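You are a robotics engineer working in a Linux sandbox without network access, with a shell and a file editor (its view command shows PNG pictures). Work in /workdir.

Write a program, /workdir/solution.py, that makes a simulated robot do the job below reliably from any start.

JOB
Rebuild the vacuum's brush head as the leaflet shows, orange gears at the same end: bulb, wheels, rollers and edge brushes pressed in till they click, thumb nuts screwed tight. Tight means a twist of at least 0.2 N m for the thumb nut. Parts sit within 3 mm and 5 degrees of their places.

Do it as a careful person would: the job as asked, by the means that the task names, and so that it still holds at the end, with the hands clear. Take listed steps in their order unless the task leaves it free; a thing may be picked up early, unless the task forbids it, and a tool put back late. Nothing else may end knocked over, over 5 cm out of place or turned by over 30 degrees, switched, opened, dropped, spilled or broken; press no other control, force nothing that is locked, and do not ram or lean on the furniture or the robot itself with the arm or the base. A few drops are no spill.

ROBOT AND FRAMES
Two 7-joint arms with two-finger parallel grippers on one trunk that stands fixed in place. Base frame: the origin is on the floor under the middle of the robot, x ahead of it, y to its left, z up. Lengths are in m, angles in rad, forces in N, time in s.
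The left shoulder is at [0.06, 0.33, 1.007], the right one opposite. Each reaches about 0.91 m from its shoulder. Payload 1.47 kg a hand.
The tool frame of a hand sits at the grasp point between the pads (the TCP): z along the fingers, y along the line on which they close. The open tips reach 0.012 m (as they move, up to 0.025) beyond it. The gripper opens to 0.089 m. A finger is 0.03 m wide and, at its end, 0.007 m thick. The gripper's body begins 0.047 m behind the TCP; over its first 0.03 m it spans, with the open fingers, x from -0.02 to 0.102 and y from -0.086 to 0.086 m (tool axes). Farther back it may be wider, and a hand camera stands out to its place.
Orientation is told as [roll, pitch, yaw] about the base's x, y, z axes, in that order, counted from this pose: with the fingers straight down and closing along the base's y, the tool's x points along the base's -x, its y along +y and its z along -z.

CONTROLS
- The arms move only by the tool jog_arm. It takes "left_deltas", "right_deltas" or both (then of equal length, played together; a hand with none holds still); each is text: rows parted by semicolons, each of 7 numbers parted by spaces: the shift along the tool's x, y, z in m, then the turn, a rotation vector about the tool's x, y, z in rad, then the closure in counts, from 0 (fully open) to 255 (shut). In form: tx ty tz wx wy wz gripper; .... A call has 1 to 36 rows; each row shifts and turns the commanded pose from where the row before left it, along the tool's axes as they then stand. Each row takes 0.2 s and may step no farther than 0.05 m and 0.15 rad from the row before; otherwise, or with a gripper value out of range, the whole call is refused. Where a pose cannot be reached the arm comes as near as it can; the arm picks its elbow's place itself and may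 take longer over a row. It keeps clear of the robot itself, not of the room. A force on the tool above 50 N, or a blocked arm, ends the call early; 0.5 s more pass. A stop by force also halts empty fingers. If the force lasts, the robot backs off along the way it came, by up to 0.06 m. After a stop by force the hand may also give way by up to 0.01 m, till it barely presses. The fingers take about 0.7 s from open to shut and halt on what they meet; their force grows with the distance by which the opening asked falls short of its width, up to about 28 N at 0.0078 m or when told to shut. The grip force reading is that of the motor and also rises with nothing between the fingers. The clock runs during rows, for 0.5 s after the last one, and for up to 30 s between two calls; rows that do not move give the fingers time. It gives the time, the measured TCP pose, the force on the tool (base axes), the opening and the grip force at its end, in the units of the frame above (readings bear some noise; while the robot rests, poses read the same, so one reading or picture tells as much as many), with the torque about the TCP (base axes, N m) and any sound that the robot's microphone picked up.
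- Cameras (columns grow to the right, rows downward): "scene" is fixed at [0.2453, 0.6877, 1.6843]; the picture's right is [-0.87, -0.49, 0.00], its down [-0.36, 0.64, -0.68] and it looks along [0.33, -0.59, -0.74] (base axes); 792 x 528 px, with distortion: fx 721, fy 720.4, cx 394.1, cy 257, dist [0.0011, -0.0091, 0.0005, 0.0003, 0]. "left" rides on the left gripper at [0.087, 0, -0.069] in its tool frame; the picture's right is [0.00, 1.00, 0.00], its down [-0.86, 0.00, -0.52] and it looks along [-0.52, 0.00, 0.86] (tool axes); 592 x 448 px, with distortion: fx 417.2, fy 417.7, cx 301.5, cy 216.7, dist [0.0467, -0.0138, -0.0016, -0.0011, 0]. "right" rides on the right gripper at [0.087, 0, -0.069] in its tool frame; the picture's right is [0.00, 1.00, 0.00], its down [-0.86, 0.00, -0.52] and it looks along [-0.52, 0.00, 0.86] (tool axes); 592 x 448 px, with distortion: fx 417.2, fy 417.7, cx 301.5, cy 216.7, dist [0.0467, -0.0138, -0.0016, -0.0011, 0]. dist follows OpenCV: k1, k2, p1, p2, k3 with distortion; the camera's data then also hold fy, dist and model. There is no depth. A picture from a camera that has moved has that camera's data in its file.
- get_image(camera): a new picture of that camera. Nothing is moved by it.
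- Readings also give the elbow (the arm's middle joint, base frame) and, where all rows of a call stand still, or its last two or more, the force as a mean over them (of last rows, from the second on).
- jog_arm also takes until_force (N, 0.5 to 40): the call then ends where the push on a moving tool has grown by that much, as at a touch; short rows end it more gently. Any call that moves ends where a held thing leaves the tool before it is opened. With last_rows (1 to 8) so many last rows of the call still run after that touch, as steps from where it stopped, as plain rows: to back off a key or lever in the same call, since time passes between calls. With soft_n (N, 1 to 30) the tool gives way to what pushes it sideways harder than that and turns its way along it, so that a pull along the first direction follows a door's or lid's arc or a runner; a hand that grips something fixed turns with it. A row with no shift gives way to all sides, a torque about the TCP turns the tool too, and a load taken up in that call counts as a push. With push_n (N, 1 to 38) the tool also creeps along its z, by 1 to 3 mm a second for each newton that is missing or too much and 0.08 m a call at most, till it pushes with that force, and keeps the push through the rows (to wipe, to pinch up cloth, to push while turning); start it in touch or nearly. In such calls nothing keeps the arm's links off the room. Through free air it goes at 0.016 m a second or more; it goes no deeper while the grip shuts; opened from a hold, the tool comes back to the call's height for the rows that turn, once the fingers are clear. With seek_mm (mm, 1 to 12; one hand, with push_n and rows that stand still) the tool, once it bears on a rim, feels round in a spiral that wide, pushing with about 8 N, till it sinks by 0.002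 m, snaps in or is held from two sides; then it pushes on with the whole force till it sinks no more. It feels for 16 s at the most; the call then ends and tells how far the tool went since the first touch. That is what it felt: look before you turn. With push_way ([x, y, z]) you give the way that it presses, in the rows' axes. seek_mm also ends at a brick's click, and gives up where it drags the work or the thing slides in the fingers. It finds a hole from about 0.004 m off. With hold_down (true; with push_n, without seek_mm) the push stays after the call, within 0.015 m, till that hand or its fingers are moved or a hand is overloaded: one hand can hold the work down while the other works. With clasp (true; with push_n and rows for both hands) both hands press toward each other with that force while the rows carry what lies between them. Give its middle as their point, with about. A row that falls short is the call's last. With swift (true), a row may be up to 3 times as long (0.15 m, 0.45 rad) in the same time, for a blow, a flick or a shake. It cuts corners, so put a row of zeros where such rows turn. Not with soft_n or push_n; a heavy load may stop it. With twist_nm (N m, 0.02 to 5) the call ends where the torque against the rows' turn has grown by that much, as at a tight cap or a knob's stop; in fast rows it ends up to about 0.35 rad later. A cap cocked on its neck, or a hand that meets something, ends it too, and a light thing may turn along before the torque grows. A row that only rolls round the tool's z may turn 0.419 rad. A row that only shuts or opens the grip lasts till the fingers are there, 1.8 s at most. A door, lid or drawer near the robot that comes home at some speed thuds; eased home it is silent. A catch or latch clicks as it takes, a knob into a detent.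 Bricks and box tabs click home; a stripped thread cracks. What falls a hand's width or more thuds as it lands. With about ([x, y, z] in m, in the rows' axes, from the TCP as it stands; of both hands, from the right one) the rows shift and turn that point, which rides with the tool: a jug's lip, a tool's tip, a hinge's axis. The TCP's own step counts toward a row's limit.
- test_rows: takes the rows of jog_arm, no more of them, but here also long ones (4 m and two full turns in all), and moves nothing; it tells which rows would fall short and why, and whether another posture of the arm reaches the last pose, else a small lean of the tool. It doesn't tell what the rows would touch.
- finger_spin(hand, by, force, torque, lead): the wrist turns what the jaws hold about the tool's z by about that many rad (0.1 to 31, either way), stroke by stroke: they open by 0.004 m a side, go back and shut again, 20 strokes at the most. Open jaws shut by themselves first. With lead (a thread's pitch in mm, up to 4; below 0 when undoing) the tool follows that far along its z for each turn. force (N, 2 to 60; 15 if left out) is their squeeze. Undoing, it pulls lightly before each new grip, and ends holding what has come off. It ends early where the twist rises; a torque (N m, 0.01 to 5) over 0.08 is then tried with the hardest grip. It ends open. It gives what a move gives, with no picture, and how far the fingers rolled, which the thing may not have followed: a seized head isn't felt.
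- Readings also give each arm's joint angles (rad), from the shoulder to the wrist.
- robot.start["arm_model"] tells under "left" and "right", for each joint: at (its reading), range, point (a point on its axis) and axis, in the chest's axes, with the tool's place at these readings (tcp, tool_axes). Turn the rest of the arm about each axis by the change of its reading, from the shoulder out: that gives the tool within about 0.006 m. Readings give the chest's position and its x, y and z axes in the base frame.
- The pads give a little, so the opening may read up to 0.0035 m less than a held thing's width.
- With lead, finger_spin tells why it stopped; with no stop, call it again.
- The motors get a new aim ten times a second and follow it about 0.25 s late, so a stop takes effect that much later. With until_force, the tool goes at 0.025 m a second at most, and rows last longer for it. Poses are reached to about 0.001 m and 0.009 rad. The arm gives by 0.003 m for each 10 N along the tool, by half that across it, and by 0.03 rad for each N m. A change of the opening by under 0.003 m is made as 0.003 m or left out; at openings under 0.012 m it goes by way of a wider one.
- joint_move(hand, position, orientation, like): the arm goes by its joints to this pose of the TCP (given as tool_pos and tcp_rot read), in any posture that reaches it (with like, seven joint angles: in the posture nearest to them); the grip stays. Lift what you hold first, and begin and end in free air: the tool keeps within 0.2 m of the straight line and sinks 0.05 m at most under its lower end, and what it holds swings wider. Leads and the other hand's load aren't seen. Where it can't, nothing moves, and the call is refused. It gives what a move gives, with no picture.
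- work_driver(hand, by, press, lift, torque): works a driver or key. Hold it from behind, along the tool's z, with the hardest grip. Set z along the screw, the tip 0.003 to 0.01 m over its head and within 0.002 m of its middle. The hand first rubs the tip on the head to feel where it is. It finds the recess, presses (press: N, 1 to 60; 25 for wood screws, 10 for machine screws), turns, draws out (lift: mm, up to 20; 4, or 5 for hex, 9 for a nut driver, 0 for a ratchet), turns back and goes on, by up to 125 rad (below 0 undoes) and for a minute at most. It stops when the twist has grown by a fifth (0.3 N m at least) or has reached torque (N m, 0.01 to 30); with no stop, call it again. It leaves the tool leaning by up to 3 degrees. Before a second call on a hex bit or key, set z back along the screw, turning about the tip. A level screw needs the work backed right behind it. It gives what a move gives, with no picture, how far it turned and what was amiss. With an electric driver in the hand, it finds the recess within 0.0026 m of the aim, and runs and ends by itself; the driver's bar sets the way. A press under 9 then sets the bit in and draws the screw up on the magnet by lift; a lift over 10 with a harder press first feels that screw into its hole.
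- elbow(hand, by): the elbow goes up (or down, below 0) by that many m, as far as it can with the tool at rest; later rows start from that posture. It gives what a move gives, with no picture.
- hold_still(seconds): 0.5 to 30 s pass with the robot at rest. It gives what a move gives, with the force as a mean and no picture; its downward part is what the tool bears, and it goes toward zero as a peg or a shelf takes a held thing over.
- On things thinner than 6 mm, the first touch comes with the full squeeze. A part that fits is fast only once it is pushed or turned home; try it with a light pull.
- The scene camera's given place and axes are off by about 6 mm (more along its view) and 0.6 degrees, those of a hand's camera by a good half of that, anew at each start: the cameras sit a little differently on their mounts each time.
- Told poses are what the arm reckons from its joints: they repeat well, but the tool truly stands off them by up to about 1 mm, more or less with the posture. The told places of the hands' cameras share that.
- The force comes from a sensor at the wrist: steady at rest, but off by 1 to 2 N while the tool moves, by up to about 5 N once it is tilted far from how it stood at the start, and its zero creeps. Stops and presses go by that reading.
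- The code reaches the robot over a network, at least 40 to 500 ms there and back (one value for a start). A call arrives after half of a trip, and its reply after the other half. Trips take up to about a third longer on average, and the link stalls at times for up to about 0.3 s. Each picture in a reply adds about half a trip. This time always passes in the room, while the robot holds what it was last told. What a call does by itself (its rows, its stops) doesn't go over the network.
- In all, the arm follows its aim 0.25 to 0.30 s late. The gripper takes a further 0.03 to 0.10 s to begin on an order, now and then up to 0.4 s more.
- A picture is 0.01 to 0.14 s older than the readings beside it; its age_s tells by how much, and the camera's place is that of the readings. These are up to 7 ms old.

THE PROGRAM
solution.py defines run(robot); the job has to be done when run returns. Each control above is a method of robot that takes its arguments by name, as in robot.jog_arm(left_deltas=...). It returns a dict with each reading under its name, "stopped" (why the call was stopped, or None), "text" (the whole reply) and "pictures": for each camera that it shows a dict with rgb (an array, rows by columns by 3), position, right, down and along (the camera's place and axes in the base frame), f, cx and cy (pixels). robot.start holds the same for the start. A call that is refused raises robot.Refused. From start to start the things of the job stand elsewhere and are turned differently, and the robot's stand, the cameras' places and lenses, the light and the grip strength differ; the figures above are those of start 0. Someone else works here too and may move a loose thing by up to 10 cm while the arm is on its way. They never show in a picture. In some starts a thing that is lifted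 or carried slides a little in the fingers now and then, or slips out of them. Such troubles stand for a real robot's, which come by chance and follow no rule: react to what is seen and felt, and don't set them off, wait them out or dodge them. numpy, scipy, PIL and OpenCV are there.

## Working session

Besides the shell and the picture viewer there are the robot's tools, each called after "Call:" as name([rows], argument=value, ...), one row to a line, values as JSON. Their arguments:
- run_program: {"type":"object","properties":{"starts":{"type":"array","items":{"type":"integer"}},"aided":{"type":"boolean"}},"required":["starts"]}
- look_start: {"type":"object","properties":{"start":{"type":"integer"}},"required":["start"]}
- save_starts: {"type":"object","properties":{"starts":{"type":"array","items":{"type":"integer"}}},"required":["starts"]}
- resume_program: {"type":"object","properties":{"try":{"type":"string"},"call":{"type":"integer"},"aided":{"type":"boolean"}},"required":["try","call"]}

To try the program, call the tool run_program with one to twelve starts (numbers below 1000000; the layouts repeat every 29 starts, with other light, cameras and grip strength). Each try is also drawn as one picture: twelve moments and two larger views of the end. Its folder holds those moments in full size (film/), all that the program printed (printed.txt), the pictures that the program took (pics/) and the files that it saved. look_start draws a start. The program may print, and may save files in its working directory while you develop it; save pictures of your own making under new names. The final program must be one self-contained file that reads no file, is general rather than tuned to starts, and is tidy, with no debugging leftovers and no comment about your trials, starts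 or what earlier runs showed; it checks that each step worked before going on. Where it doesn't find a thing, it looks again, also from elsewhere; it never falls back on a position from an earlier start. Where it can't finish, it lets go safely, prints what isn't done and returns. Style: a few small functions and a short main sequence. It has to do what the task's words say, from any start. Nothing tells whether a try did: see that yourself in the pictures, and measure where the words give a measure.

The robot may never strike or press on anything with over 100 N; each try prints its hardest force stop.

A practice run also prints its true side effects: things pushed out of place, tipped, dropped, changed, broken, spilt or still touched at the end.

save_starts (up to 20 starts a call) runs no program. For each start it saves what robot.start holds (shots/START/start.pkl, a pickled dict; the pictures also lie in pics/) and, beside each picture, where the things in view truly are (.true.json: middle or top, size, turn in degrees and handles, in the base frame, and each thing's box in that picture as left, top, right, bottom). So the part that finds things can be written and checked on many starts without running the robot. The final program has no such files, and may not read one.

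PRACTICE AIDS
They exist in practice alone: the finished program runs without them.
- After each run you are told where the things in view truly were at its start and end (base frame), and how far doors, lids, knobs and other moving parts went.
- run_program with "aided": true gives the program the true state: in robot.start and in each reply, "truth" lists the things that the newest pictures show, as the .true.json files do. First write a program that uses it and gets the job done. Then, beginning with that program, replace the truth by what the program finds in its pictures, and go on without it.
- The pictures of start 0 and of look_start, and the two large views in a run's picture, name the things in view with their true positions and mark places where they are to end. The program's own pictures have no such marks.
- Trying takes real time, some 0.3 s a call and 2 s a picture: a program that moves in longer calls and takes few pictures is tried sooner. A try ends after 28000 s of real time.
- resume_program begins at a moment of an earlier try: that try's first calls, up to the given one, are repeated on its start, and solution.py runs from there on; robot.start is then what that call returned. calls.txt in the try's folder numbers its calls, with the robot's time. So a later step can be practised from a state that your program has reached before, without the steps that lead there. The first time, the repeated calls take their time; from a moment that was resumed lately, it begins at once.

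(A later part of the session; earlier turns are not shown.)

```bash
cd /workdir; cat src/e_bench.py src/f_drag.py
```

```text
# ---------------------------------------------------------------- finding things

def levelled(pose):
    """A pose set flat on the table."""
    return shift(*pose[:2, 3], TABLE) @ turn(z=yaw_of(pose))


def ground_of(frame):
    """The shell, tray or loose thing that a frame rides on."""
    while frame.base.base is not None:
        frame = frame.base
    return frame


def viewpoint(target, distance, yaw, lean=(0, 0)):
    """The hand pose from which the camera has the target in the free part of its picture."""
    pose = hand_pose([0, 0, 0], yaw, lean)
    return shift(*target - carry(pose @ MOUNT, unit(np.array([0, -0.1, 1])) * distance)) @ pose


def table_end(view, start, way):
    """Where the table ends, going that way from a point on it: at the first sharp, straight change of tone."""
    way, size = np.array(way), np.array(view.tones.shape[1::-1])
    points = np.r_[start, TABLE] + np.arange(0, 0.14, 0.002)[:, None] * way
    strips = [view.pixels(point + np.linspace(-0.15, 0.15, 31)[:, None] * np.cross(way, [0, 0, 1])) for point in points]
    tones = sample(view.tones, np.array(strips).clip(0, size - 1))
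    change = np.median(np.linalg.norm(tones[3:] - tones[:-3], axis=2), axis=1)
    return points[(change > 0.6 * change.max()).argmax() + 2] @ np.abs(way)


def attitudes(part, step):
    """The ways, about a step apart, in which a part may lean or lie, save those in which it would stand tall.

    The plate is too wide to turn over as it falls.
    """
    alike, kept = part.alike[:, :3, :3], []
    for roll, pitch in itertools.product(np.arange(0, 2 * np.pi, step), np.linspace(-np.pi / 2, np.pi / 2, 2 * int(np.pi / 2 / step) + 3)):
        pose = turn(y=pitch) @ turn(x=roll)
        up = pose[2, :3]
        possible = np.ptp(part.shape.skin @ up) < 0.095 and (up[2] > 0 or part.name != "sole plate")
        if possible and all((alike @ up @ other[2, :3]).max() < np.cos(0.7 * step) for other in kept):
            kept.append(pose)
    return kept


class Bench:
    """The arms, and what is known of the things on the table."""

    def __init__(self, robot):
        self.arms = Arm(robot, "left"), Arm(robot, "right")
        self.table = Frame(local=shift(z=TABLE))
        self.shell = Thing("shell", SHELL, self.table)
        self.trays = Thing("drive tray", DRIVE_TRAY, self.table), Thing("sole tray", SOLE_TRAY, self.table)
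        self.parts = parts_in_order(self.shell, *self.trays)
        self.plate = next(part for part in self.parts if part.name == "sole plate")
        self.known, self.edge, self.sides = [], None, None       # edge and sides: the table's front, right and left ends

    def fixtures(self, thing):
        """A thing with the parts that are held fast on it."""
        fast = [part for part in self.parts if not part.loose and thing in (part.base, part.base.base) and part is not thing]
        return [thing] + [each for part in fast for each in self.fixtures(part)]

    def others(self, thing):
        return [other for other in self.known if not other.rides_on(thing)]

    def free_arms(self):
        return [arm for arm in self.arms if not any(part.base is arm for part in self.parts)]

    def take_turn(self, arm):
        """Get the other arm out of the way of this one."""
        for other in self.arms:
            if other is not arm:
                other.park()

    def floor_at(self, part):
        """What a loose part would lie on where it is, and how far above that one's origin."""
        floors = [(tray, 0.0123 if part is self.plate else 0.004) for tray in self.trays] + [(self.shell, 0.0042), (self.plate, 0.003)]
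        return [(self.table, 0), *[(base, height) for base, height in floors if base is not part and base in self.known
                                   and (np.abs(inv(base.pose) @ part.pose)[:2, 3] < base.shape.high[:2]).all()]][-1]

    def bed(self, thing, eye):
        """Move a loose part along the line of sight from that pose, till it lies on what is under it."""
        for _ in range(3 * thing.loose):
            base, height = self.floor_at(thing)
            sight = (thing.pose - eye)[:3, 3]
            over = carry(inv(base.pose) @ thing.pose, thing.shape.skin)[:, 2].min() - height
            thing.put(shift(*sight * -over / sight[2]) @ thing.pose, base)

    def vacant(self, points):
        """Which of the points lie outside all known parts."""
        free = np.ones(len(points), bool)
        for part in set(self.parts) & set(self.known):
            local = carry(inv(part.pose), points)
            near = part.shape.near(local, 0.003)
            free[near] &= part.shape.distance(local[near]) > 0.003
        return free

    def has_room(self, thing):
        """Whether a part, where it is thought to be, stays out of the other parts."""
        parts = [other for other in self.others(thing) if other in self.parts and not thing.rides_on(other)]
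        return thing not in self.parts or (gap(thing.shape, thing.pose, parts, -0.004) > -0.004 and all(
            other.shape.distance(carry(inv(other.pose), [thing.pose[:3, 3]])) > 0.001 for other in parts))

    def match(self, view, thing, starts, span, sweep):
        """Put a thing where it best fits a picture, near one of these poses; tell the support."""
        shown, results = self.fixtures(thing), [(0, thing.pose, thing.base)]
        scene, cell = list({*self.known, *shown}), np.clip(min(span, thing.shape.radius) / 25, 0.0015, 0.006)
        for start in starts:
            thing.put(start, thing.base)
            self.bed(thing, raised(start, 1))
            count = 3 if span < 0.03 else 5 if cell > 0.003 else 12
            for pose in [thing.pose] * (span < 0.03) + glide(view, thing, shown, span, sweep, cell, count):
                thing.put(pose, thing.base)
                self.bed(thing, view.camera)
                if span > 0.03 and self.has_room(thing):
                    thing.put(glide(view, thing, shown, 1.4 * cell, min(sweep, 0.06), 0.0015, 1)[0], thing.base)
                if self.has_room(thing):
                    fit([view], shown, scene, {thing: (3, 3, 0.4, 0.5, 0.5, 2) if thing in self.parts else (3, 3, 1, 0.15, 0.15, 2)})
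                    results.append((support(view, shown, scene) * view.credit(thing), thing.pose, thing.base))
        score, pose, base = best(results)
        thing.put(pose, base)
        return score

    def sees(self, view, thing, starts, span, sweep, least):
        """Whether a thing is matched with that much support; if not, its pose stays as it was."""
        before = thing.pose, thing.base
        if self.match(view, thing, starts, span, sweep) > least:
            thing.put(min((thing.pose @ same for same in thing.turns), key=lambda pose: apart(pose, before[0])[1]), thing.base)
            return True
        thing.put(*before)
        return False

    def spot(self, view, thing, point, span):
        """Search a picture round a point for a thing, lying or standing in any turn."""
        yaw, sweep = yaw_of(thing.pose @ at(yaw=-90)), np.pi / 2 * (thing.name != "thumb nut")
        rests = [shift(*point[:2], TABLE) @ turn(z=yaw + side) @ rest for rest in thing.rests for side in {sweep, -sweep}]
        return self.sees(view, thing, rests, span, sweep, thing.sure)

    def overview(self, arm, y):
        self.take_turn(arm)
        arm.travel(hand_pose([0.62, y, TABLE + 0.43], np.pi, (0, -0.58)), opening=0.089)
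        return arm.look()

    def find(self, thing, views=()):
        """Search the whole table for a thing: in the given overviews, then in new ones."""
        last = thing.pose[1, 3]
        stands = sorted([(arm, arm.sign * y) for arm in self.free_arms() for y in (0.05, 0.25, 0.45)], key=lambda stand: abs(stand[1] - last))
        for view in itertools.chain(views, (self.overview(*stand) for stand in stands)):
            if self.spot(view, thing, (0.68, view.camera[1, 3]), 0.25):
                self.known = [other for other in self.known if other not in self.fixtures(thing)] + self.fixtures(thing)
                return
        raise Trouble(f"the {thing.name} is nowhere to be seen")

    def follow(self, view, thing):
        """Correct the pose of the shell or a tray from a picture that should show it; tell whether it did."""
        return (self.sees(view, thing, [levelled(thing.pose)], 0.012, 0.06, 0.8 * thing.sure)
                or self.spot(view, thing, thing.pose[:2, 3], 0.13))

    def confirm(self, view, part):
        """Whether a picture shows a part about where it is thought to be; if so, its pose is corrected."""
        start, results = part.pose, []
        for pose in [start] + glide(view, part, [part], 0.012, 0.03, 0.0015, 3):
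            part.put(pose, part.base)
            fit([view], [part], self.known, {part: (2, 2, 0.4, 0.5, 0.5, 2)})
            results.append((support(view, [part], self.known, strict=False) - 25 * apart(part.pose, start)[0], part.pose))
        score, pose = best(results)
        part.put(pose if score > 0.27 else start, part.base)
        return score > 0.27

    def locate(self, view, part):
        """Correct a resting part's pose from a picture that should show it."""
        ground, before = ground_of(part), part.pose
        if ground is not part:
            self.follow(view, ground)
        if self.spot(view, part, part.pose[:2, 3], 0.015) if part.loose else self.confirm(view, part):
            return
        if ground is not part:
            self.find(ground)
        if apart(part.pose, before)[0] < 0.01:
            self.lose(part)
            raise Trouble(f"the {part.name} is not where it was")

    def lose(self, part):
        part.put(part.pose, self.table)
        part.loose = False
        self.known.remove(part)

    def try_pose(self, views, part, pose):
        """Fit a lost part to some views, beginning at that pose; gives the support and the fitted pose."""
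        scene = self.known + [part]
        part.put(pose, self.table)
        for _ in range(2):
            fit(views, [part], scene, {part: (3, 3, 3, 6, 6, 6)})
        floor, height = self.floor_at(part)
        sunk = floor.pose[2, 3] + height - part.points[:, 2].min()
        score = np.mean(np.sort([support(view, [part], scene) for view in views])[-2:]) * np.mean([view.credit(part) for view in views])
        return score * (sunk < 0.005) * self.has_room(part), raised(part.pose, sunk * (sunk > -0.002))

    def close_in(self, views, part, pose, cell):
        """The likeliest pose of a part within a cell or so of this one, in place and in turn."""
        near = [nudge(pose, 0.8 * cell / part.shape.radius * np.r_[0, 0, 0, way]) for way in itertools.product((0, -1, 1), repeat=3)]
        return search(views, part, [part], near, [1.3 * cell] * 3, cell / 2, 1)[0]

    def rummage(self, views, part, point, span):
        """Search some views round a point for a part that may lie anyhow; gives the best support and pose."""
        cell = np.clip(part.shape.radius / 9, 0.003, 0.012)
        step, results = 2 * cell / part.shape.radius, [(0, shift(*point))]
        for view in views:
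            view.blot_out(self.known)
        poses = [pose for attitude in attitudes(part, step) for pose in swept(shift(*point) @ attitude, np.pi, step)[1:]]
        for pose in search(views, part, [part], poses, (span, span, min(span, 0.036)), cell, 16, self.vacant):
            for scale in 0.5 ** np.arange(1 + (cell > 0.005)):
                pose = self.close_in(views, part, pose, scale * cell)
            results.append(self.try_pose(views, part, pose))
        pose = best(results)[1]
        twins = [at(x, yaw=yaw) for x in (-11, -6, 0, 6, 11) for yaw in (0, 180)] + [at(z=z) @ turn(x=np.pi) for z in (-3, 0, 3)]
        return best(results + [self.try_pose(views, part, pose @ twin) for twin in twins])

    def hunt(self, part):
        """Search for a lost part: first round where it was, then all over the table; at last a poorer likeness will do."""
        right, left = self.sides
        last = part.pose[:2, 3].clip([self.edge + 0.06, right], [0.78, left - 0.05])
        grid = itertools.product((self.edge + 0.09, 0.78), np.linspace(right + 0.05, left - 0.1, 6))
        points = [(*point, TABLE + 0.038) for point in sorted([last, *grid], key=lambda point: np.linalg.norm(point - last))]

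        @functools.cache
        def look(point, distance, span):
            views = list(self.circle(self.arms[int(point[1] < 0)], point, distance))
            return self.rummage(views, part, point, span) if views else (0, None)

        for least, point in itertools.product((0.36, 0.24), points):
            score, pose = look(point, 0.3, 0.12)
            if score > 0.8 * least:
                score, pose = look(tuple(pose[:3, 3]), 0.16 + part.shape.radius, 0.012)
                if score > least:
                    part.put(max(pose @ part.alike, key=lambda pose: pose[2, 2] - abs(pose[2, 1])), self.table)
                    part.put(part.pose, self.floor_at(part)[0])
                    return self.known.append(part)
        raise Trouble(f"the {part.name} is nowhere to be seen")

    def survey(self):
        """Find everything, and learn how the cameras sit."""
        for arm in self.arms:
            arm.settle(arm.home)
        left, right = [[self.overview(arm, arm.sign * y) for y in (0.33, 0.05)] for arm in self.arms]
        self.find(self.shell, [left[1], right[1]])
        for arm in self.arms[::-1]:
            if not self.calibrate(arm):
                self.find(self.shell)
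                self.calibrate(arm)
        self.find(self.trays[0], left + right)
        self.find(self.trays[1], right + left)
        for part in self.parts:
            if part.loose:
                self.find(part, right)
        drive, sole = (tray.pose[:2, 3] for tray in self.trays)
        front = min(drive[0], sole[0]) - 0.175
        self.edge = sorted(table_end(view, (front, view.camera[1, 3]), (-1, 0, 0)) for view in left + right)[2]
        self.sides = table_end(right[0], sole - [0, 0.18], (0, -1, 0)), table_end(left[0], drive + [0, 0.18], (0, 1, 0))

    def circle(self, arm, point, distance, swings=(0, -1.3, 1.3), leans=(0, 0, 0)):
        """Views of a point from several sides: the hand is turned by each swing, and leant outward at least that much."""
        self.take_turn(arm)
        bearing = arm.bearing(shift(*point))
        for swing, least in zip(swings, leans):
            poses = [viewpoint(point, distance, bearing + np.pi + swing, lean * np.array([np.sin(bearing), -np.cos(bearing)]))
                     for lean in np.arange(least, 1, 0.1)]
            for pose in itertools.islice(filter(arm.reaches, poses), 1):
                arm.travel(pose, opening=0.089)
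                yield arm.look()

    def calibrate(self, arm):
        """Learn how the camera sits on the hand, from looks at the shell with the hand turned and leant."""
        shell = self.shell
        views = list(self.circle(arm, carry(shell.pose, [0, 0, 0.02]), 0.25, (-1.7, -0.85, 0, 0.85, 1.7), (0, 0.4, 0, 0.4, 0)))

        def matched(view):
            return self.match(view, shell, [levelled(shell.pose)], 0.018, 0.06)

        def merit(mount):
            arm.mount.local = mount
            return matched(views[1]) + matched(views[3])

        arm.mount.local = max((MOUNT @ at(z=out) for out in range(-12, 13, 4)), key=merit)
        for _ in range(2):
            places = [shell.pose[:3, 3] for view in views if matched(view) is not None]
            errors = np.vstack([np.c_[np.eye(3), view.tool[:3, :3]] for view in views] + [10 * np.eye(6)[2]])
            place, offset = np.linalg.lstsq(errors, np.r_[np.concatenate(places), 10 * TABLE], rcond=None)[0].reshape(2, 3)
            arm.mount.local = shift(*-offset) @ arm.mount.local
            shell.put(levelled(shift(*place) @ turn(z=yaw_of(shell.pose))), self.table)
            fit(views, [shell], self.known, {shell: (5, 5, 0, 0, 0, 3), arm.mount: (5, 5, 5, 1, 1, 1)}, (5, 4, 3, 2.5, 2, 2, 2))
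        return min(support(view, [shell], self.known) for view in views) > 0.47

    def clearance(self, pose, opening, things):
        """How near a hand in that pose comes to the table or to these things."""
        shape = hand_shape(round(opening / MM))
        height = carry(pose, shape.skin)[:, 2].min() - TABLE
        return height if height < 0 else min(gap(shape, pose, things), height)


# ---------------------------------------------------------------- sliding the shell and the trays within reach

FACING = -np.pi / 2          # the yaw at which the shell and the trays are worked on


def hold_of(grip, flip=0, tilt=0):
    """The hand's pose in the frame of the part that it grips."""
    closing = (at(yaw=90), turn(), turn(x=np.pi / 2))[grip.axis] @ at(yaw=flip)
    return at(*grip.spot) @ closing @ turn(y=np.radians(tilt)) @ shift(z=grip.tips * MM + tip_reach(grip.width * MM)) @ DOWN


def handles(bench, thing):
    """Grasps on a thing's walls, in its own frame."""
    x, y = np.array([0.1385, 0.0935] if thing is bench.shell else thing.shape.high[:2] - 0.0015)
    tips = 0.03 if thing is bench.shell else 0.0055
    spots = [(s * x, along * y, 90) for s in (-1, 1) for along in (-0.72, -0.3, 0.2, 0.6)]
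    spots += [(along * x, s * y, 0) for s in (-1, 1) for along in (-0.7, -0.35, 0, 0.35, 0.7)]
    grasps = [shift(x, y, tips + tip_reach(0)) @ at(yaw=yaw + flip) @ DOWN for x, y, yaw in spots for flip in (0, 180)]
    if bench.plate.base is thing is bench.shell:
        return [bench.plate.local @ hold_of(bench.plate.grips[0], flip) for flip in (0, 180)]
    return [grasp for grasp in grasps if thing.shape.distance(carry(grasp, [[0, 0, tip_reach(0) - 0.001]])) < 0]


def route(start, *goals):
    """Poses on the table in short steps from start through the goals."""
    poses = [start]
    for goal in goals:
        last = poses[-1]
        way, angle = (goal - last)[:3, 3], wrap(yaw_of(goal) - yaw_of(last))
        count = int(max(np.linalg.norm(way) / 0.03, abs(angle) / 0.25)) + 1
        poses += [nudge(last, np.r_[way, 0, 0, angle] * k / count) for k in range(1, count + 1)]
    return poses


def best_pull(bench, thing, grasps, poses):
    """The arm and the handle that take a thing farthest along these poses, and how many of them.

    The fingers keep off the worktop that adjoins the table on the left.
    """
    pulls = []
    for handle in grasps:
        hands = list(itertools.takewhile(lambda hand: hand[1, 3] < bench.sides[1] - 0.03, np.array(poses) @ handle))
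        room = bench.clearance(thing.pose @ handle, 0.018, [other for other in bench.known if other is not thing])
        if room > 0.001 and bench.clearance(raised(thing.pose @ handle, 0.003), 0.018, [thing]) > 0.003:
            for arm in bench.free_arms():
                count = len(list(itertools.takewhile(arm.reaches, hands)))
                if count > 1 and arm.reaches(raised(hands[0], 0.11), raised(hands[count - 1], 0.11)):
                    lever = abs(np.cross(poses[0][:3, :3] @ handle[:3, 3], unit((poses[count - 1] - poses[0])[:3, 3]))[2])
                    effort = lever + np.linalg.norm(hands[0][:3, 3] - arm.shoulder) + 0.02 * abs(arm.posture(hands[0])[6])
                    pulls.append((count - effort, arm, handle, count))
    if not pulls:
        raise Trouble(f"no hand can get hold of the {thing.name}")
    return best(pulls)[1:]


def pull(arm, thing, handle, poses):
    """Take a thing by a handle and draw it through these poses; tell whether the fingers got down to the handle."""
    grasp = levelled(thing.pose) @ handle
    arm.move(raised(grasp, 0.06), raised(grasp, 0.035), opening=0.018)
    down = arm.move(grasp, until_force=5)
    if down:
        arm.move(opening=0)
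        arm.move(*[pose @ handle for pose in poses], pace=0.016, until_force=20)
        thing.put(arm.pose @ inv(handle), thing.base)
        arm.move(opening=0.018)
    arm.rise(0.03, pace=0.01)
    arm.rise(0.08)
    arm.move(opening=0.06)
    return down


def slide(bench, thing, goal, via=None):
    """Slide the shell or a tray over the table to a pose, holding it by a wall, in as many pulls as it takes."""
    grasps = handles(bench, thing)
    for _ in range(7):
        if (apart(thing.pose, goal) < [0.009, 0.09]).all():
            return
        start = levelled(thing.pose)
        poses = route(start, *([via(start)] if via else []), goal)
        arm, handle, count = best_pull(bench, thing, grasps, poses)
        bench.take_turn(arm)
        arm.travel(raised(start @ handle, 0.11), opening=0.06)
        if not bench.follow(arm.look(), thing):
            bench.find(thing)
        elif apart(thing.pose, start)[0] < 0.025:
            if not pull(arm, thing, handle, poses[1:count]):
                grasps = [grasp for grasp in grasps if apart(grasp, handle)[0] > 0.01] or grasps
            if not bench.follow(arm.look(), thing):
                bench.find(thing)
    raise Trouble(f"the {thing.name} would not slide into place")


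def facing(x, y):
    return shift(x, y, TABLE) @ turn(z=FACING)


def bring_trays(bench, room):
    """Slide the trays within reach, and apart to make room for the shell."""
    (drive, sole), plate, (right, left) = bench.trays, bench.plate, bench.sides
    slide(bench, drive, facing(0.63, min(max(drive.pose[1, 3], 0.365 + room), left - 0.136)))
    x = min(sole.pose[0, 3], 0.735 - plate.local[1, 3] * (plate.base is sole))
    slide(bench, sole, facing(x, max(min(sole.pose[1, 3], -0.385 - room), right + 0.08)))


def bring_shell(bench, inset, y):
    """Slide the shell to the table's front."""
    goal = facing(max(bench.edge + inset, 0.58), y)

    def room_to_turn(start):
        if apart(start, goal)[1] < 0.5:
            return start
        return shift(min(start[0, 3], bench.edge + 0.14), np.clip(start[1, 3], -0.04, 0.04), TABLE) @ turn(z=yaw_of(start))

    slide(bench, bench.shell, goal, room_to_turn)
```

```bash
cd /workdir; sed -n 1,260p src/g_parts.py
```

```text
# ---------------------------------------------------------------- planning a part's move

LOOK = 0.075                 # how far over a grasp or a seat the hand stops to look

SEAT_TILTS = 0, 10, -10, 20, -20, 30, 40, -30, -40
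ANY_TILT = sorted(range(-180, 180, 10), key=abs)

# grasp is the hand's pose in the part's frame, placed the part's in the site's; the openings are to take it and to let it go.
Plan = namedtuple("Plan", "arm grip grasp source site placed openings")
Body = namedtuple("Body", "shape pose")


def in_air(site):
    return site.pose[2, 3] > HOVER


def hands_at(part, site, hold):
    """For each turn that leaves a part the same, how awkward a hold is at a site, and the hand's pose; the handiest first."""
    def awkwardness(hand):
        misses = sum((np.abs(hand - miss) < [0.2, 0.2, 0.2, 0.008]).all() for miss in part.misses)
        return 1.2 * np.linalg.norm(lean_of(hand)) + 2 * abs(hand[2, 1]) + 0.4 * misses

    hands = [(site.pose @ same @ hold, same) for same in part.alike]
    return sorted([(awkwardness(hand), hand, same) for hand, same in hands if hand[2, 2] < (0.1 if in_air(site) else -0.4)],
                  key=lambda option: option[0])


def best_stance(bench, arm, part, site, hold, width, obstacles=()):
    """The best way for a hand to hold a part at a site: its merit, the part's turn and the opening."""
    stances, outward = [], (site.pose - ground_of(site).pose)[:3, 3] * [1, 1, 0]
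    bodies = [Body(part.shape, site.pose), *obstacles, *bench.others(part)]
    for awkward, hand, same in hands_at(part, site, hold):
        if stances and best(stances)[0] > 0.3 - awkward:
            break
        if in_air(site) and hand[2, 2] > -0.9 and hand[:2, 2] @ [0.5, -arm.sign] < 0.4:       # each hand keeps to its own side
            continue
        for margin in 0.008, 0.004, 0.0025:
            room = bench.clearance(raised(hand, 0.002), width + 2 * margin, bodies)
            if room > 0.001:
                angles = arm.posture(hand)
                if angles is None or not arm.reaches(raised(hand, max(LOOK, HOVER - hand[2, 3]))):
                    break
                cramp = 200 * (0.004 - min(room, margin, 0.004)) - 10 * margin
                strain = 0.05 * abs(angles[6]) + max(0.9 - angles[3], 0) + 3 * max(0.6 - abs(angles[5]), 0)
                stances.append((-awkward - cramp - strain - 1.5 * outward @ hand[:3, 0], same, width + 2 * margin))
                if room > 0.0039:
                    break
    return best(stances)


def holds_between(part, source, site, grips, tilts):
    """The different holds that might serve at both ends of a move, each with the most merit that it can have; the best first."""
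    seen, holds = np.zeros((0, 4, 4)), []
    for grip, tilt, flip in itertools.product(grips, tilts, (0, 180)):
        hold = hold_of(grip, flip, tilt)
        if not (np.abs(seen - hold) < 0.001).all((1, 2)).any():
            seen, ends = np.r_[seen, part.alike @ hold], [hands_at(part, end, hold) for end in (source, site)]
            if all(ends):
                holds.append((-0.3 * (part.grips + [grip]).index(grip) - ends[0][0][0] - ends[1][0][0], grip, hold))
    return sorted(holds, key=lambda hold: -hold[0])


def plan_move(bench, part, source, sites, grips, tilts, arms, obstacles=()):
    """The best way to take a part from a source to one of the sites, if there is any."""
    chosen = -np.inf, None
    for (most, grip, hold), arm in itertools.product(holds_between(part, source, sites[0], grips, tilts) if sites else [], arms):
        if chosen[0] > most + 0.1:
            break
        take = best_stance(bench, arm, part, source, hold, grip.width * MM, obstacles)
        for site in sites if take else []:
            give = best_stance(bench, arm, part, site, hold, grip.width * MM)
            if give:
                merit = take[0] + give[0] - 0.3 * (part.grips + [grip]).index(grip)
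                plan = Plan(arm, grip, take[1] @ hold, source, site, give[1] @ inv(take[1]), (take[2], give[2]))
                if merit > chosen[0]:
                    if in_air(site) and not relay(bench, part, plan):
                        break
                    chosen = merit + 0.5 * (site is not part.seat), plan
    return chosen[1]


def spare_sites(bench, part, attitudes):
    """Free places on the table or a tray where a part may be set down: for each attitude, the two roomiest near each arm."""
    cell, (right, left), sites = 0.005, bench.sides, []
    grid = np.mgrid[bench.edge + 0.015:0.86:cell, right + 0.03:left - 0.03:cell].transpose(1, 2, 0)
    clutter = np.vstack([other.points[:, :2] for other in bench.others(part)] + [grid[0], grid[:, 0], grid[:, -1]])
    room = KDTree(clutter).query(grid)[0].clip(0, 0.045)
    for attitude in attitudes:
        skin = carry(attitude, part.shape.skin)
        least = np.min([np.roll(room, -cells, (0, 1)) for cells in np.unique(np.rint(skin[:, :2] / cell).astype(int), axis=0)], axis=0)
        for arm in bench.arms:
            far, spots = np.linalg.norm(grid - arm.shoulder[:2], axis=2), []
            free = (least > 0.008) & (far < 0.685)
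            for spot in grid[free][np.argsort((0.05 * far - least)[free])]:
                if len(spots) < 2 and all(np.linalg.norm(spot - other) > 0.08 for other in spots):
                    floor, height = bench.floor_at(Frame(local=shift(*spot, TABLE)))
                    if floor not in (bench.shell, bench.plate):
                        pose = shift(*spot, floor.pose[2, 3] + height - skin[:, 2].min()) @ attitude
                        sites.append(Frame(floor, inv(floor.pose) @ pose, loose=attitude[2, 2] > 0.9))
                        spots.append(spot)
    return sorted(sites, key=lambda site: round(apart(site.pose, part.pose)[0], 1))


def relay(bench, part, first):
    """How the other hand takes a part that the first one holds out to it, and brings it to its seat."""
    source = Frame(bench.table, first.site.local @ first.placed)
    giver = Body(hand_shape(round(first.grip.width) + 4), source.pose @ first.grasp)
    takers = [arm for arm in bench.arms if arm is not first.arm]
    return plan_move(bench, part, source, [part.seat], part.grips, SEAT_TILTS[:5], takers, [giver])


def next_move(bench, part):
    """Take a part to its seat; or else upright to a free place or to the other hand; or else to lie on a free place."""
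    source, yaws = Frame(part.base, part.local), [at(yaw=yaw) for yaw in (0, 45, -45, 90, -90, 135, -135, 180)]
    lying = turn(y=-np.pi / 2) if part.pose[2, 2] < -0.7 else turn(z=np.pi - np.arctan2(*part.pose[1::-1, 2])) @ attitude_of(part.pose)
    meetings = [Frame(bench.table, shift(bench.edge + 0.05, 0, 0.19) @ yaw) for yaw in yaws]

    def onto(attitudes):
        return plan_move(bench, part, source, spare_sites(bench, part, attitudes), part.grips + part.odd_grips, ANY_TILT, bench.arms)

    return (plan_move(bench, part, source, [part.seat], part.grips, SEAT_TILTS, bench.arms)
            or (onto([yaw @ stand for yaw in yaws for stand in part.stands]) if part.stands
                else plan_move(bench, part, source, meetings, part.odd_grips, ANY_TILT, bench.arms))
            or onto([yaw @ lying for yaw in yaws[:3]]))


# ---------------------------------------------------------------- picking and placing

def vantage(grasp):
    return raised(backed(grasp, LOOK - 0.025), 0.025)


def tease_out(bench, part):
    """Drag a part towards more open floor, with the shut finger tips on top of it."""
    arm, points, others, drags = bench.arms[int(part.pose[1, 3] < 0)], part.points, bench.others(part), []
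    clutter = np.vstack([other.points for other in others])
    clutter = KDTree(clutter[clutter[:, 2] > points[:, 2].min() + 0.003, :2])
    top = np.r_[part.pose[:2, 3], points[:, 2].max() + tip_reach(0)]
    for angle, yaw in itertools.product(np.arange(12) * np.pi / 6, np.arange(8) * np.pi / 4):
        way, hand = 0.03 * np.array([np.cos(angle), np.sin(angle), 0]), hand_pose(top, yaw)
        room = sum(clutter.query((points + share * way)[:, :2])[0].clip(0, 0.02).mean() for share in (0.5, 1))
        drags.append((room + min(bench.clearance(pose, 0, others) for pose in (hand, shift(*way) @ hand)) - 0.1 * way[0], hand, way))
    for _, hand, way in sorted(drags, key=lambda drag: -drag[0]):
        if arm.reaches(raised(hand, LOOK), hand, shift(*way) @ hand):
            bench.take_turn(arm)
            arm.travel(raised(hand, 0.01), opening=0)
            arm.move(raised(hand, -0.025), until_force=3)
            arm.push(4, *arm.between(arm.pose, shift(*way) @ arm.pose, 0.003))
            arm.rise(0.03, pace=0.01)
            break
    bench.lose(part)


def approach(bench, part):
    """Plan a part's move and bring the hand over it, till a picture from there shows it where it was expected."""
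    for _ in range(5):
        plan, expected = next_move(bench, part), part.pose
        if not plan:
            tease_out(bench, part)
            raise Trouble(f"no hand can grip the {part.name} where it lies")
        bench.take_turn(plan.arm)
        plan.arm.travel(vantage(expected @ plan.grasp), opening=0.06)
        bench.locate(plan.arm.look(), part)
        if (apart(part.pose, expected) < [0.006, 0.15]).all() and apart(plan.arm.pose, vantage(expected @ plan.grasp))[0] < 0.01:
            return plan
    bench.lose(part)
    raise Trouble(f"the {part.name} is never where it was last seen")


def take_hold(part, plan):
    """Shut the fingers on a part; tell whether they have it."""
    arm, grasp, ideal = plan.arm, part.pose @ plan.grasp, inv(plan.grasp)
    arm.move(backed(grasp, 0.035), opening=plan.openings[0])
    if arm.move(grasp, until_force=5) or apart(arm.pose, grasp)[0] < 0.003:
        arm.move(opening=0)
        if arm.holds(plan.grip.width * MM):
            part.plan, part.base, part.local = plan, arm, shift(*(inv(arm.pose) @ part.pose - ideal)[:3, 3] * [1, 0, 1]) @ ideal
            return True
        arm.move(opening=plan.openings[0])
    arm.move(backed(arm.pose, 0.035), pace=0.006)
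    part.misses.append(grasp)
    return False


def pick(bench, part):
    if not take_hold(part, approach(bench, part)):
        bench.lose(part)
        raise Trouble(f"the fingers did not get hold of the {part.name}")
    part.base.rise(0.025, pace=0.006)
    feel(part)


def feel(part):
    if not part.base.holds(part.plan.grip.width * MM):
        raise Trouble(f"the {part.name} slipped out of the fingers")


def held_pose(part, lift=0):
    """Where the hand has to be for the part in it to be that far over its site."""
    return raised(part.plan.site.pose @ part.plan.placed @ inv(part.local), lift)


def height_of(part):
    return (part.pose - part.plan.site.pose)[2, 3]


def hand_over(bench, part):
    """Hold a part out upright, for the other hand to take it from above."""
    first, giver = part.plan, part.base
    second = relay(bench, part, first)
    if not second:
        return lay_aside(bench, part)
    bench.take_turn(giver)
    giver.rise(max(HOVER + 0.05 - giver.pose[2, 3], 0), pace=0.03)
    giver.settle(second.source.pose @ first.grasp)
    second.arm.travel(vantage(part.pose @ second.grasp), opening=second.openings[0])
    giver.move()
    feel(part)
    if not take_hold(part, second):
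        raise Trouble(f"the other hand did not get hold of the {part.name}")
    giver.move(opening=first.openings[1])
    giver.move(backed(giver.aim, 0.06), pace=0.01)


def line_up(bench, part):
    """Bring a held part just over its site, by sight."""
    arm, site, ground = part.base, part.plan.site, ground_of(part.plan.site)
    for _ in range(4):
        over = held_pose(part, LOOK)
        if not arm.reaches(over):
            raise Trouble(f"the place for the {part.name} is out of reach")
        bench.take_turn(arm)
        arm.travel(over)
        feel(part)
        if ground is not site and not bench.follow(arm.look(), ground):
            bench.find(ground)
        elif apart(over, held_pose(part, LOOK))[0] < 0.015:
            break
    entry = next(lift for lift in np.arange(0, 1, 0.002) if gap(part.shape, raised(site.pose, lift), bench.others(part), 0.003) > 0.003)
    arm.move(held_pose(part, entry + 0.004), until_force=6)
    if ground is not site:
        fit([arm.look()], bench.fixtures(ground), bench.known, {ground: (1, 1, 0.3, 0.1, 0.1, 0.4)})
    arm.move(held_pose(part, entry), until_force=6)


def lower(part):
    """Lower a held part straight down till it bears; tell how far over its site it stays."""
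    part.base.move(raised(part.base.aim, -height_of(part) - 0.005), pace=0.002, until_force=4)
    feel(part)
    return height_of(part)


def rub(part, reach):
    """Rub a held part lightly round on what it bears on, so that it drops into an opening nearby."""
    start, swing = part.base.pose, 0.7 * reach / max(part.shape.radius, 0.05)
    part.base.push(4, *[nudge(start, size * np.array([reach * np.cos(0.8 * k), reach * np.sin(0.8 * k), 0, 0, 0, swing * np.sin(0.5 * k)]))
                        for k, size in enumerate(np.r_[np.linspace(0.4, 1, 23), 0])])
    part.base.ease()
```

```bash
cd /workdir; sed -n 260,510p src/g_parts.py; cat dev/tr.py dev/off.py
```

```text
    part.base.ease()


def insert(bench, part):
    """Get a held part down into its seat, and tell whether it went; if not, lift it off again."""
    arm, clicks = part.base, part.base.clicks
    bottom = 0.0055 * (part.name == "thumb nut")
    slack = 0.011 if part is bench.plate else 0.0045 if part.clicks or bottom else 0.003
    line_up(bench, part)
    for reach, tolerance in (0, 0.003), (0.002, 0.003), (0.003, 0.003), (0.004, slack):
        if reach:
            rub(part, reach)
        if lower(part) < bottom + tolerance or arm.clicks > clicks:
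            return True
    arm.rise(0.03, pace=0.005)
    return False


def let_go(part):
    plan = part.plan
    part.put(plan.site.pose @ plan.placed, plan.site.base)
    part.loose = plan.site.loose
    plan.arm.move(opening=plan.openings[1])
    plan.arm.move(backed(plan.arm.pose, 0.026), pace=0.005)


def set_down(bench, part):
    """Put a held part on a spare site; unless it stands there, it has to be found anew."""
    line_up(bench, part)
    lower(part)
    let_go(part)
    if not part.loose:
        bench.lose(part)


def divert(bench, part):
    """Make a free place the site of a held part; tell whether there is one."""
    arm, hold = part.base, inv(part.local)
    upright = turn(*-lean_of(arm.pose)) @ attitude_of(part.pose)
    for site in spare_sites(bench, part, [at(yaw=yaw) @ upright for yaw in (0, 45, -45, 90, -90)]):
        if arm.reaches(site.pose @ hold, raised(site.pose @ hold, 0.11)) and bench.clearance(site.pose @ hold, 0.06, bench.others(part)) > 0:
            site.loose = False
            part.plan = part.plan._replace(site=site, placed=np.eye(4), openings=[part.plan.grip.width * MM + 0.016] * 2)
            return True
    return False


def lay_aside(bench, part):
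    """Set a held part down on a free place, or else where it came from, to be found and taken anew."""
    if not divert(bench, part) and not in_air(part.plan.source):
        part.plan = part.plan._replace(site=part.plan.source, placed=np.eye(4), openings=part.plan.openings[::-1])
    set_down(bench, part)


def gauge(bench, part):
    """Touch a free place with a held part, to learn how far it has slid down in the fingers."""
    plan = part.plan
    if divert(bench, part):
        line_up(bench, part)
        part.put(raised(part.pose, -lower(part)), plan.arm)
        plan.arm.rise(0.02, pace=0.01)
        part.plan = plan


# ---------------------------------------------------------------- making parts fast

def press(part):
    """Press on a part with the shut fingers, harder and harder, till it clicks."""
    arm, clicks = part.plan.arm, part.plan.arm.clicks
    over = raised(part.pose @ part.plan.grasp, 0.026)
    arm.move(over, opening=0)
    arm.move(raised(over, -0.03), pace=0.003, until_force=4)
    for newtons in 15, 24, 32, 38, 42, 45, 47, 48, 48:
        if newtons <= 38:
            arm.push(newtons, shift(*(over - arm.pose)[:2, 3], 0) @ arm.pose, soft_n=1)
        else:
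            arm.rise(min(np.linalg.norm(arm.read("wrist_force")) - newtons, 0) / 1800, pace=0.001)
        if arm.clicks > clicks:
            break
    arm.ease()
    arm.move(raised(over, 0.01), pace=0.01)


def screw(arm):
    """Run a nut down its stud; tell whether it came tight. One that binds in the first turns is undone again."""
    rolled = 0
    for _ in range(5):
        arm.note(arm.robot.finger_spin(hand=arm.side, by=31, force=25, torque=0.3, lead=1.0))
        rolled += arm.reply.get("fingers rolled", 0)
        if arm.reply["stopped"]:
            break
    tight = "torque asked" in (arm.reply["stopped"] or "")
    if tight and rolled < 20:
        arm.note(arm.robot.finger_spin(hand=arm.side, by=-31, force=40, lead=-1.0))
    arm.aim = arm.pose
    return tight and rolled >= 20


def seat_views(bench, part):
    """Views of a part's seat from several sides, with the shell's pose corrected by them."""
    shell = bench.shell
    for _ in range(3):
        expected = shell.pose
        views = list(bench.circle(part.plan.arm, part.seat.pose[:3, 3], 0.17 + part.shape.radius))
        if not (views and bench.follow(views[-1], shell)):
            bench.find(shell)
        elif apart(shell.pose, expected)[0] < 0.015:
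            fit(views, bench.fixtures(shell), bench.known, {shell: (1, 1, 0.3, 0.1, 0.1, 0.4)})
            return views
    raise Trouble("the shell is never where it was last seen")


def inspect(bench, part, tolerance):
    """Make sure that no point of a part stands out of its seated place by more than that."""
    views, seated = seat_views(bench, part), part.seat.local @ part.plan.placed
    pose = part.seat.base.pose @ seated

    def sits(pose):
        return part.shape.distance(carry(inv(part.seat.pose) @ pose, part.shape.skin)).max() < tolerance

    bench.lose(part)
    fits = [bench.try_pose(views, part, start) for start in (pose, bench.close_in(views, part, pose, 0.004))]
    score, pose = max(fits, key=lambda found: found[0] + 0.06 * sits(found[1]))
    part.put(pose, bench.table)
    if score > (0.25 if sits(pose) else 0.45):
        bench.known.append(part)
    else:
        bench.hunt(part)
    if not sits(part.pose):
        raise Trouble(f"the {part.name} does not sit in its seat")
    part.base, part.local = part.seat.base, seated


def coax(bench, part):
    """Insert a held part that may sit otherwise in the fingers than was thought: lower, or a little to either side."""
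    gauge(bench, part)
    for aside in 0, 0.0035, -0.007:
        part.local = shift(x=aside) @ part.local
        if insert(bench, part):
            return True
    return False


def fasten(bench, part):
    """Put a held part into its seat and press or screw it home; tell whether it is as fast as it should be."""
    arm, clicks, nut = part.base, part.base.clicks, part.name == "thumb nut"
    if not (insert(bench, part) or coax(bench, part)):
        lay_aside(bench, part)
        raise Trouble(f"the {part.name} would not go into its seat")
    tight = nut and screw(arm)
    let_go(part)
    for _ in range(3 * part.clicks):
        if arm.clicks == clicks:
            inspect(bench, part, 0.006)
            press(part)
    if tight or arm.clicks > clicks:
        return True
    inspect(bench, part, 0.004)
    return not (nut or part.clicks)


# ---------------------------------------------------------------- the job

def arrange(bench, part):
    """Slide the trays and the shell to where one arm reaches both this part and its seat, leaving room round a stray part."""
    inset = 0.083 if part.name in ("sole plate", "thumb nut") else 0.097
    y = 0.06 if part in bench.parts[:bench.parts.index(bench.plate)] else -0.07
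    stray = part.base is bench.table and not part.loose and part.pose[0, 3] < bench.edge + 0.24
    if stray:
        low, high = part.points[:, 1].min() - 0.19, part.points[:, 1].max() + 0.19
        y = np.clip(min(y, low) if part.pose[1, 3] > bench.shell.pose[1, 3] else max(y, high), -0.07, 0.07)
    before = [thing.pose for thing in (bench.shell, *bench.trays)]
    bring_trays(bench, 0.035 * stray)
    bring_shell(bench, inset, y)
    slid = any(apart(thing.pose, pose)[0] > 0.005 for thing, pose in zip((bench.shell, *bench.trays), before))
    if slid and part.plan and part.base not in bench.arms:       # out of its holder, it may have toppled or rolled
        bench.lose(part)
        bench.hunt(part)


def regroup(bench, part):
    """After a mishap, note whether the part is still held, and lift the hands clear."""
    if part.base in bench.arms and not part.base.holds(part.plan.grip.width * MM):
        bench.lose(part)
    for arm in bench.arms:
        if arm.closure == 255 and part.base is not arm:
            arm.move(opening=min(arm.read("gripper_width") + 0.008, 0.089))
        if arm.pose[2, 3] < HOVER - 0.01:
            arm.rise(0.03, pace=0.006)
            arm.rise(max(HOVER - arm.pose[2, 3], 0))


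def install(bench, part):
    """Take a part to its seat and tell whether it is fast there; after a mishap, go on from where things then are."""
    mishaps = []
    for _ in range(14):
        if part not in bench.known:
            bench.hunt(part)
        try:
            arrange(bench, part)
            if part.base not in bench.arms:
                pick(bench, part)
            if part.plan.site is part.seat:
                return fasten(bench, part)
            (hand_over if in_air(part.plan.site) else set_down)(bench, part)
        except Trouble as trouble:
            print(f"Mishap: {trouble}.")
            regroup(bench, part)
            mishaps.append(str(trouble))
            if mishaps.count(str(trouble)) == 5:
                break
    if part.base in bench.arms:
        lay_aside(bench, part)
    raise Trouble(f"the {part.name} could not be fitted")


def put_trays_back(bench, places):
    """Slide the shell to the middle between the trays' own places, and the trays onto those."""
    inner_edges = [carry(place, tray.shape.skin)[:, 1] for tray, place in zip(bench.trays, places)]
    bring_shell(bench, 0.13, (inner_edges[0].min() + inner_edges[1].max()) / 2)
    for tray, place in zip(bench.trays, places):
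        slide(bench, tray, place)


def withdraw(arm):
    """Put down what is still held on whatever lies under it, and lift the hand clear."""
    if arm.closure == 255:
        arm.move(raised(arm.pose, TABLE - arm.pose[2, 3]), pace=0.005, until_force=4)
        arm.move(opening=min(arm.read("gripper_width") + 0.008, 0.089))
    arm.rise(max(HOVER + 0.05 - arm.pose[2, 3], 0), pace=0.02)


def run(robot):
    bench = Bench(robot)
    todo = {part: f"make the {part.name} fast in its seat" for part in bench.parts} | {bench.trays: "put the trays back"}
    try:
        bench.survey()
        places = [levelled(tray.pose) for tray in bench.trays]
        for part in bench.parts:
            if install(bench, part):
                del todo[part]
        put_trays_back(bench, places)
        del todo[bench.trays]
    except (Trouble, robot.Refused) as trouble:
        print(f"Stopped: {trouble}.")
    for arm in bench.arms:
        withdraw(arm)
    print(f"Not done: {', '.join(todo.values())}." if todo else "The brush head is rebuilt.")


# ---- development only: tracing and checkpoints
def _wrap(cls, name, fmt):
    f = getattr(cls, name) if cls else globals()[name]
    def g(*a, **k):
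        r = f(*a, **k); trace('    ' + name, fmt(r, *a, **k)); return r
    setattr(cls, name, g) if cls else globals().__setitem__(name, g)
def _show(P):
    s = steps(P); return np.round(np.r_[s[:3] * 1e3, np.degrees(s[3:])], 1).tolist()
def _true(p):
    T = [t for t in _TRUTH[0] or [] if p.name.split()[-1] in t['name'] and 'tray' not in t['name']]
    if not T: return ''
    t = min(T, key=lambda t: np.linalg.norm(t['centre'] - p.pose[:3, 3]))
    return 'true %s yaw %s tilt %s' % (np.round((t['centre'] - p.pose[:3, 3]) * 1e3, 1).tolist(), t['yaw'], t['tilt'])
_TRUTH = [None]
_wrap(Bench, 'match', lambda r, s, v, t, st, sp, sw: '%s span %.3f -> %.2f %s' % (t.name, sp, r, _show(inv(t.seat.pose) @ t.pose) + ['SEAT'] if hasattr(t, 'seat') and t.base is t.seat.base and not t.loose else _show(t.local)) if sp != 0.018 else '.')
_wrap(Bench, 'calibrate', lambda r, s, a: (r, _show(inv(MOUNT) @ a.mount.local), _show(s.shell.local)))
_wrap(None, 'inspect', lambda r, b, p, tol: '%s %s' % (p.name, _true(p)))
_wrap(Bench, 'confirm', lambda r, s, v, p: '%s %s %.2f seat %.1f' % (p.name, r, support(v, [p], s.known, False), 1e3 * apart(p.pose, p.seat.pose)[0]))
_wrap(Bench, 'locate', lambda r, s, v, p: '%s local %s %s' % (p.name, _show(p.local), _true(p)))
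_wrap(None, 'next_move', lambda r, b, p: '=== NO PLAN' if r is None else '=== %s %s %s grasp %s open %s %s' % (p.name, r.arm.side, tuple(r.grip), _show(r.grasp @ DOWN), np.round(r.openings, 3), '' if r.site is p.seat else 'SPARE %s' % _show(r.site.local)))
def _frames(b): return [b.table, b.shell, *b.trays, *b.parts, *b.arms, *[a.mount for a in b.arms], *[p.seat for p in b.parts]]
def save(b, tag=''):
    F = _frames(b); ix = lambda f: None if f is None else [i for i, g in enumerate(F) if g is f][0]
    r = b.arms[0].robot
    st = dict(frames=[(ix(f.base), f.local, getattr(f, 'loose', None)) for f in F], known=[ix(f) for f in b.known],
              arms=[(a.aim, a.closure) for a in b.arms], start={k: v for k, v in _START[0].items() if k != 'pictures'},
              extra={k: v for k, v in b.__dict__.items() if k in ('edge', 'sides', 'origins')})
    _pk.dump(st, open('state%d.pkl' % r._n, 'wb')); trace('--- state', r._n, tag)
_START = [None]
def load(robot, path):
    st = _pk.load(open(path, 'rb')); now = robot.start; robot.start = _START[0] = st['start']; b = Bench(robot); F = _frames(b)
    for f, (base, local, loose) in zip(F[:-len(b.parts)], st['frames']):
        f.base, f.local = None if base is None else F[base], local
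        if loose is not None: f.loose = loose
    b.known = [F[i] for i in st['known']]; b.__dict__.update(st['extra']); robot._n = int(path.split('state')[-1][:-4])
    for a, (aim, cl) in zip(b.arms, st['arms']):
        a.aim, a.closure = aim, cl
        if a.side + '_tool_pos' in now: a.note(now)
        else: a.local = aim
    return b
_look = Arm.look
def _look2(s):
    v = _look(s)
    for p in _BENCH[0].parts:
        if p.base is s: trace('    held %s %s' % (p.name, _true(p)))
    return v
Arm.look = _look2
_wrap(None, 'lower', lambda r, p: '%s HIGH %.1f' % (p.name, r * 1e3))
_wrap(None, 'rub', lambda r, p, reach: '%s %.3f RUBBED %.1f' % (p.name, reach, height_of(p) * 1e3))
_wrap(Bench, 'rummage', lambda r, s, v, p, pt, sp: '%s %d views span %.3f -> %.2f %s' % (p.name, len(v), sp, r[0], _show(r[1])))
_wrap(Bench, 'hunt', lambda r, s, p: '%s on %s %s %s' % (p.name, getattr(p.base, 'name', 'table'), _show(p.local), _true(p)))
_wrap(None, 'gauge', lambda r, b, p: '%s slid %s' % (p.name, _show(p.local @ p.plan.grasp)[:3]))
_tp = Bench.try_pose
def _tp2(s, v, p, pose):
    r = _tp(s, v, p, pose)
    if __import__('sys')._getframe(1).f_code.co_name == 'inspect' or __import__('sys')._getframe(2).f_code.co_name == 'inspect':
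        trace('    seatfit %s %d views %.2f out %.1f' % (p.name, len(v), r[0], 1e3 * p.shape.distance(carry(inv(p.seat.pose) @ r[1], p.shape.skin)).max()), _show(inv(p.seat.pose) @ r[1])[:3])
    return r
Bench.try_pose = _tp2
_install = install
def install(b, part):
    save(b, part.name)
    try: return _install(b, part)
    except Exception as e:
        import traceback; print('DEV FAIL', part.name, repr(e)); trace(traceback.format_exc())
        raise
_ptb = put_trays_back
def put_trays_back(b, places):
    b.origins = places; save(b, 'trays'); _ptb(b, places)
_wrap(Bench, 'survey', lambda r, b: (b.edge, b.sides))
_wrap(None, 'slide', lambda r, b, t, *a: '%s %s' % (t.name, _show(t.local)))
_BENCH = [None]
_binit = Bench.__init__
def _binit2(s, r): _binit(s, r); _BENCH[0] = s
Bench.__init__ = _binit2
_sf = []
def snap(n):
    b = _BENCH[0]; F = _frames(b); ix = lambda f: None if f is None else [i for i, g in enumerate(F) if g is f][0]
    if not _sf: _sf.append(open('snaps.pkl', 'wb'))
    _pk.dump((n, dict(frames=[(ix(f.base), f.local, getattr(f, 'loose', None)) for f in F], known=[ix(f) for f in b.known], extra=dict(edge=b.edge, sides=b.sides))), _sf[0]); _sf[0].flush()
# offline helpers: exec this
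import sys,glob,time,json
sys.path.insert(0,'/workdir/dev')
from lg import *
for _f in sorted(glob.glob(__import__('os').environ.get('SRC','/workdir/src')+'/*.py')): exec(compile(open(_f).read(),_f,'exec'))
np.set_printoptions(precision=2,suppress=True,linewidth=200)
def tool_of(r,h): return shift(*r[h+'_tool_pos'])@turn(*Rotation.from_euler('xyz',r[h+'_tcp_rot']).as_rotvec())@DOWN
def view_at(C,n,mounts=None):
    h=C[n][1]['camera'];r=[c[2] for c in C[:n] if h+'_tool_pos' in c[2]][-1];p=unpack(C[n][2])['pictures'][h]
    v=View(p,mounts[h] if mounts else Frame(local=MOUNT),tool_of(r,h),r[h+'_gripper_width']);v.rgb=p['rgb'];v.truth=C[n][2].get('truth');return v
def overlay(v,shown,scene=None,sc=1.5,label=''):
    im=nice(v.rgb,sc,label)
    for _,t,pts,n in traces([v],shown,scene or shown):
        for u in (v.pixels(carry(t.pose,pts))+0.5)*sc-0.5: cv2.circle(im,(int(u[0]*16),int(u[1]*16)),8,(255,0,255),-1,cv2.LINE_AA,4)
    return im
def show(P): s=steps(P);return np.r_[s[:3]*1e3,np.degrees(s[3:])]
import pickle
def bench_at(run,n):
    st=pickle.load(open(f'/workdir/runs/{run}/state{n}.pkl','rb'))
    class R: start=st['start']
    b=Bench(R());F=[b.table, b.shell, *b.trays, *b.parts, *b.arms, *[a.mount for a in b.arms]]
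    seats=[p.seat for p in b.parts]
    for f,(base,local,loose) in zip(F,st['frames']):
        f.base,f.local=None if base is None else F[base],local
        if loose is not None: f.loose=loose
    b.known=[F[i] for i in st['known']];b.__dict__.update(st['extra']);b.sides=getattr(b,'sides',None) or (-0.67,0.6);return b
def states(run): return sorted(int(f.split('state')[-1][:-4]) for f in glob.glob(f'/workdir/runs/{run}/state*.pkl'))
_RUNS={}
def snap_at(run,n,b=None):
    """bench as believed after picture n, and that view"""
    if run not in _RUNS: _RUNS[run]=calls(f'/workdir/runs/{run}/log.pkl'),dict(calls(f'/workdir/runs/{run}/snaps.pkl'))
    C,S=_RUNS[run];st=S[n];off=0
    if 'arm_model' in C[0][2] and C[0][2]['t']==0: start=C[0][2]
    else: start=pickle.load(open('/workdir/runs/017_start3/state33.pkl','rb'))['start'];off=min(S)-[c[0] for c in C].index('get_image')
    class R: pass
    R.start=start
    b=b or Bench(R());F=[b.table, b.shell, *b.trays, *b.parts, *b.arms, *[a.mount for a in b.arms]]
    for f,(base,local,loose) in zip(F,st['frames']):
        f.base,f.local=None if base is None else F[base],local
        if loose is not None: f.loose=loose
    b.known=[F[i] for i in st['known']];b.__dict__.update(st['extra']);b.sides=getattr(b,'sides',None) or (-0.67,0.6)
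    return b,view_at(C,n-off,{a.side:a.mount for a in b.arms})
```

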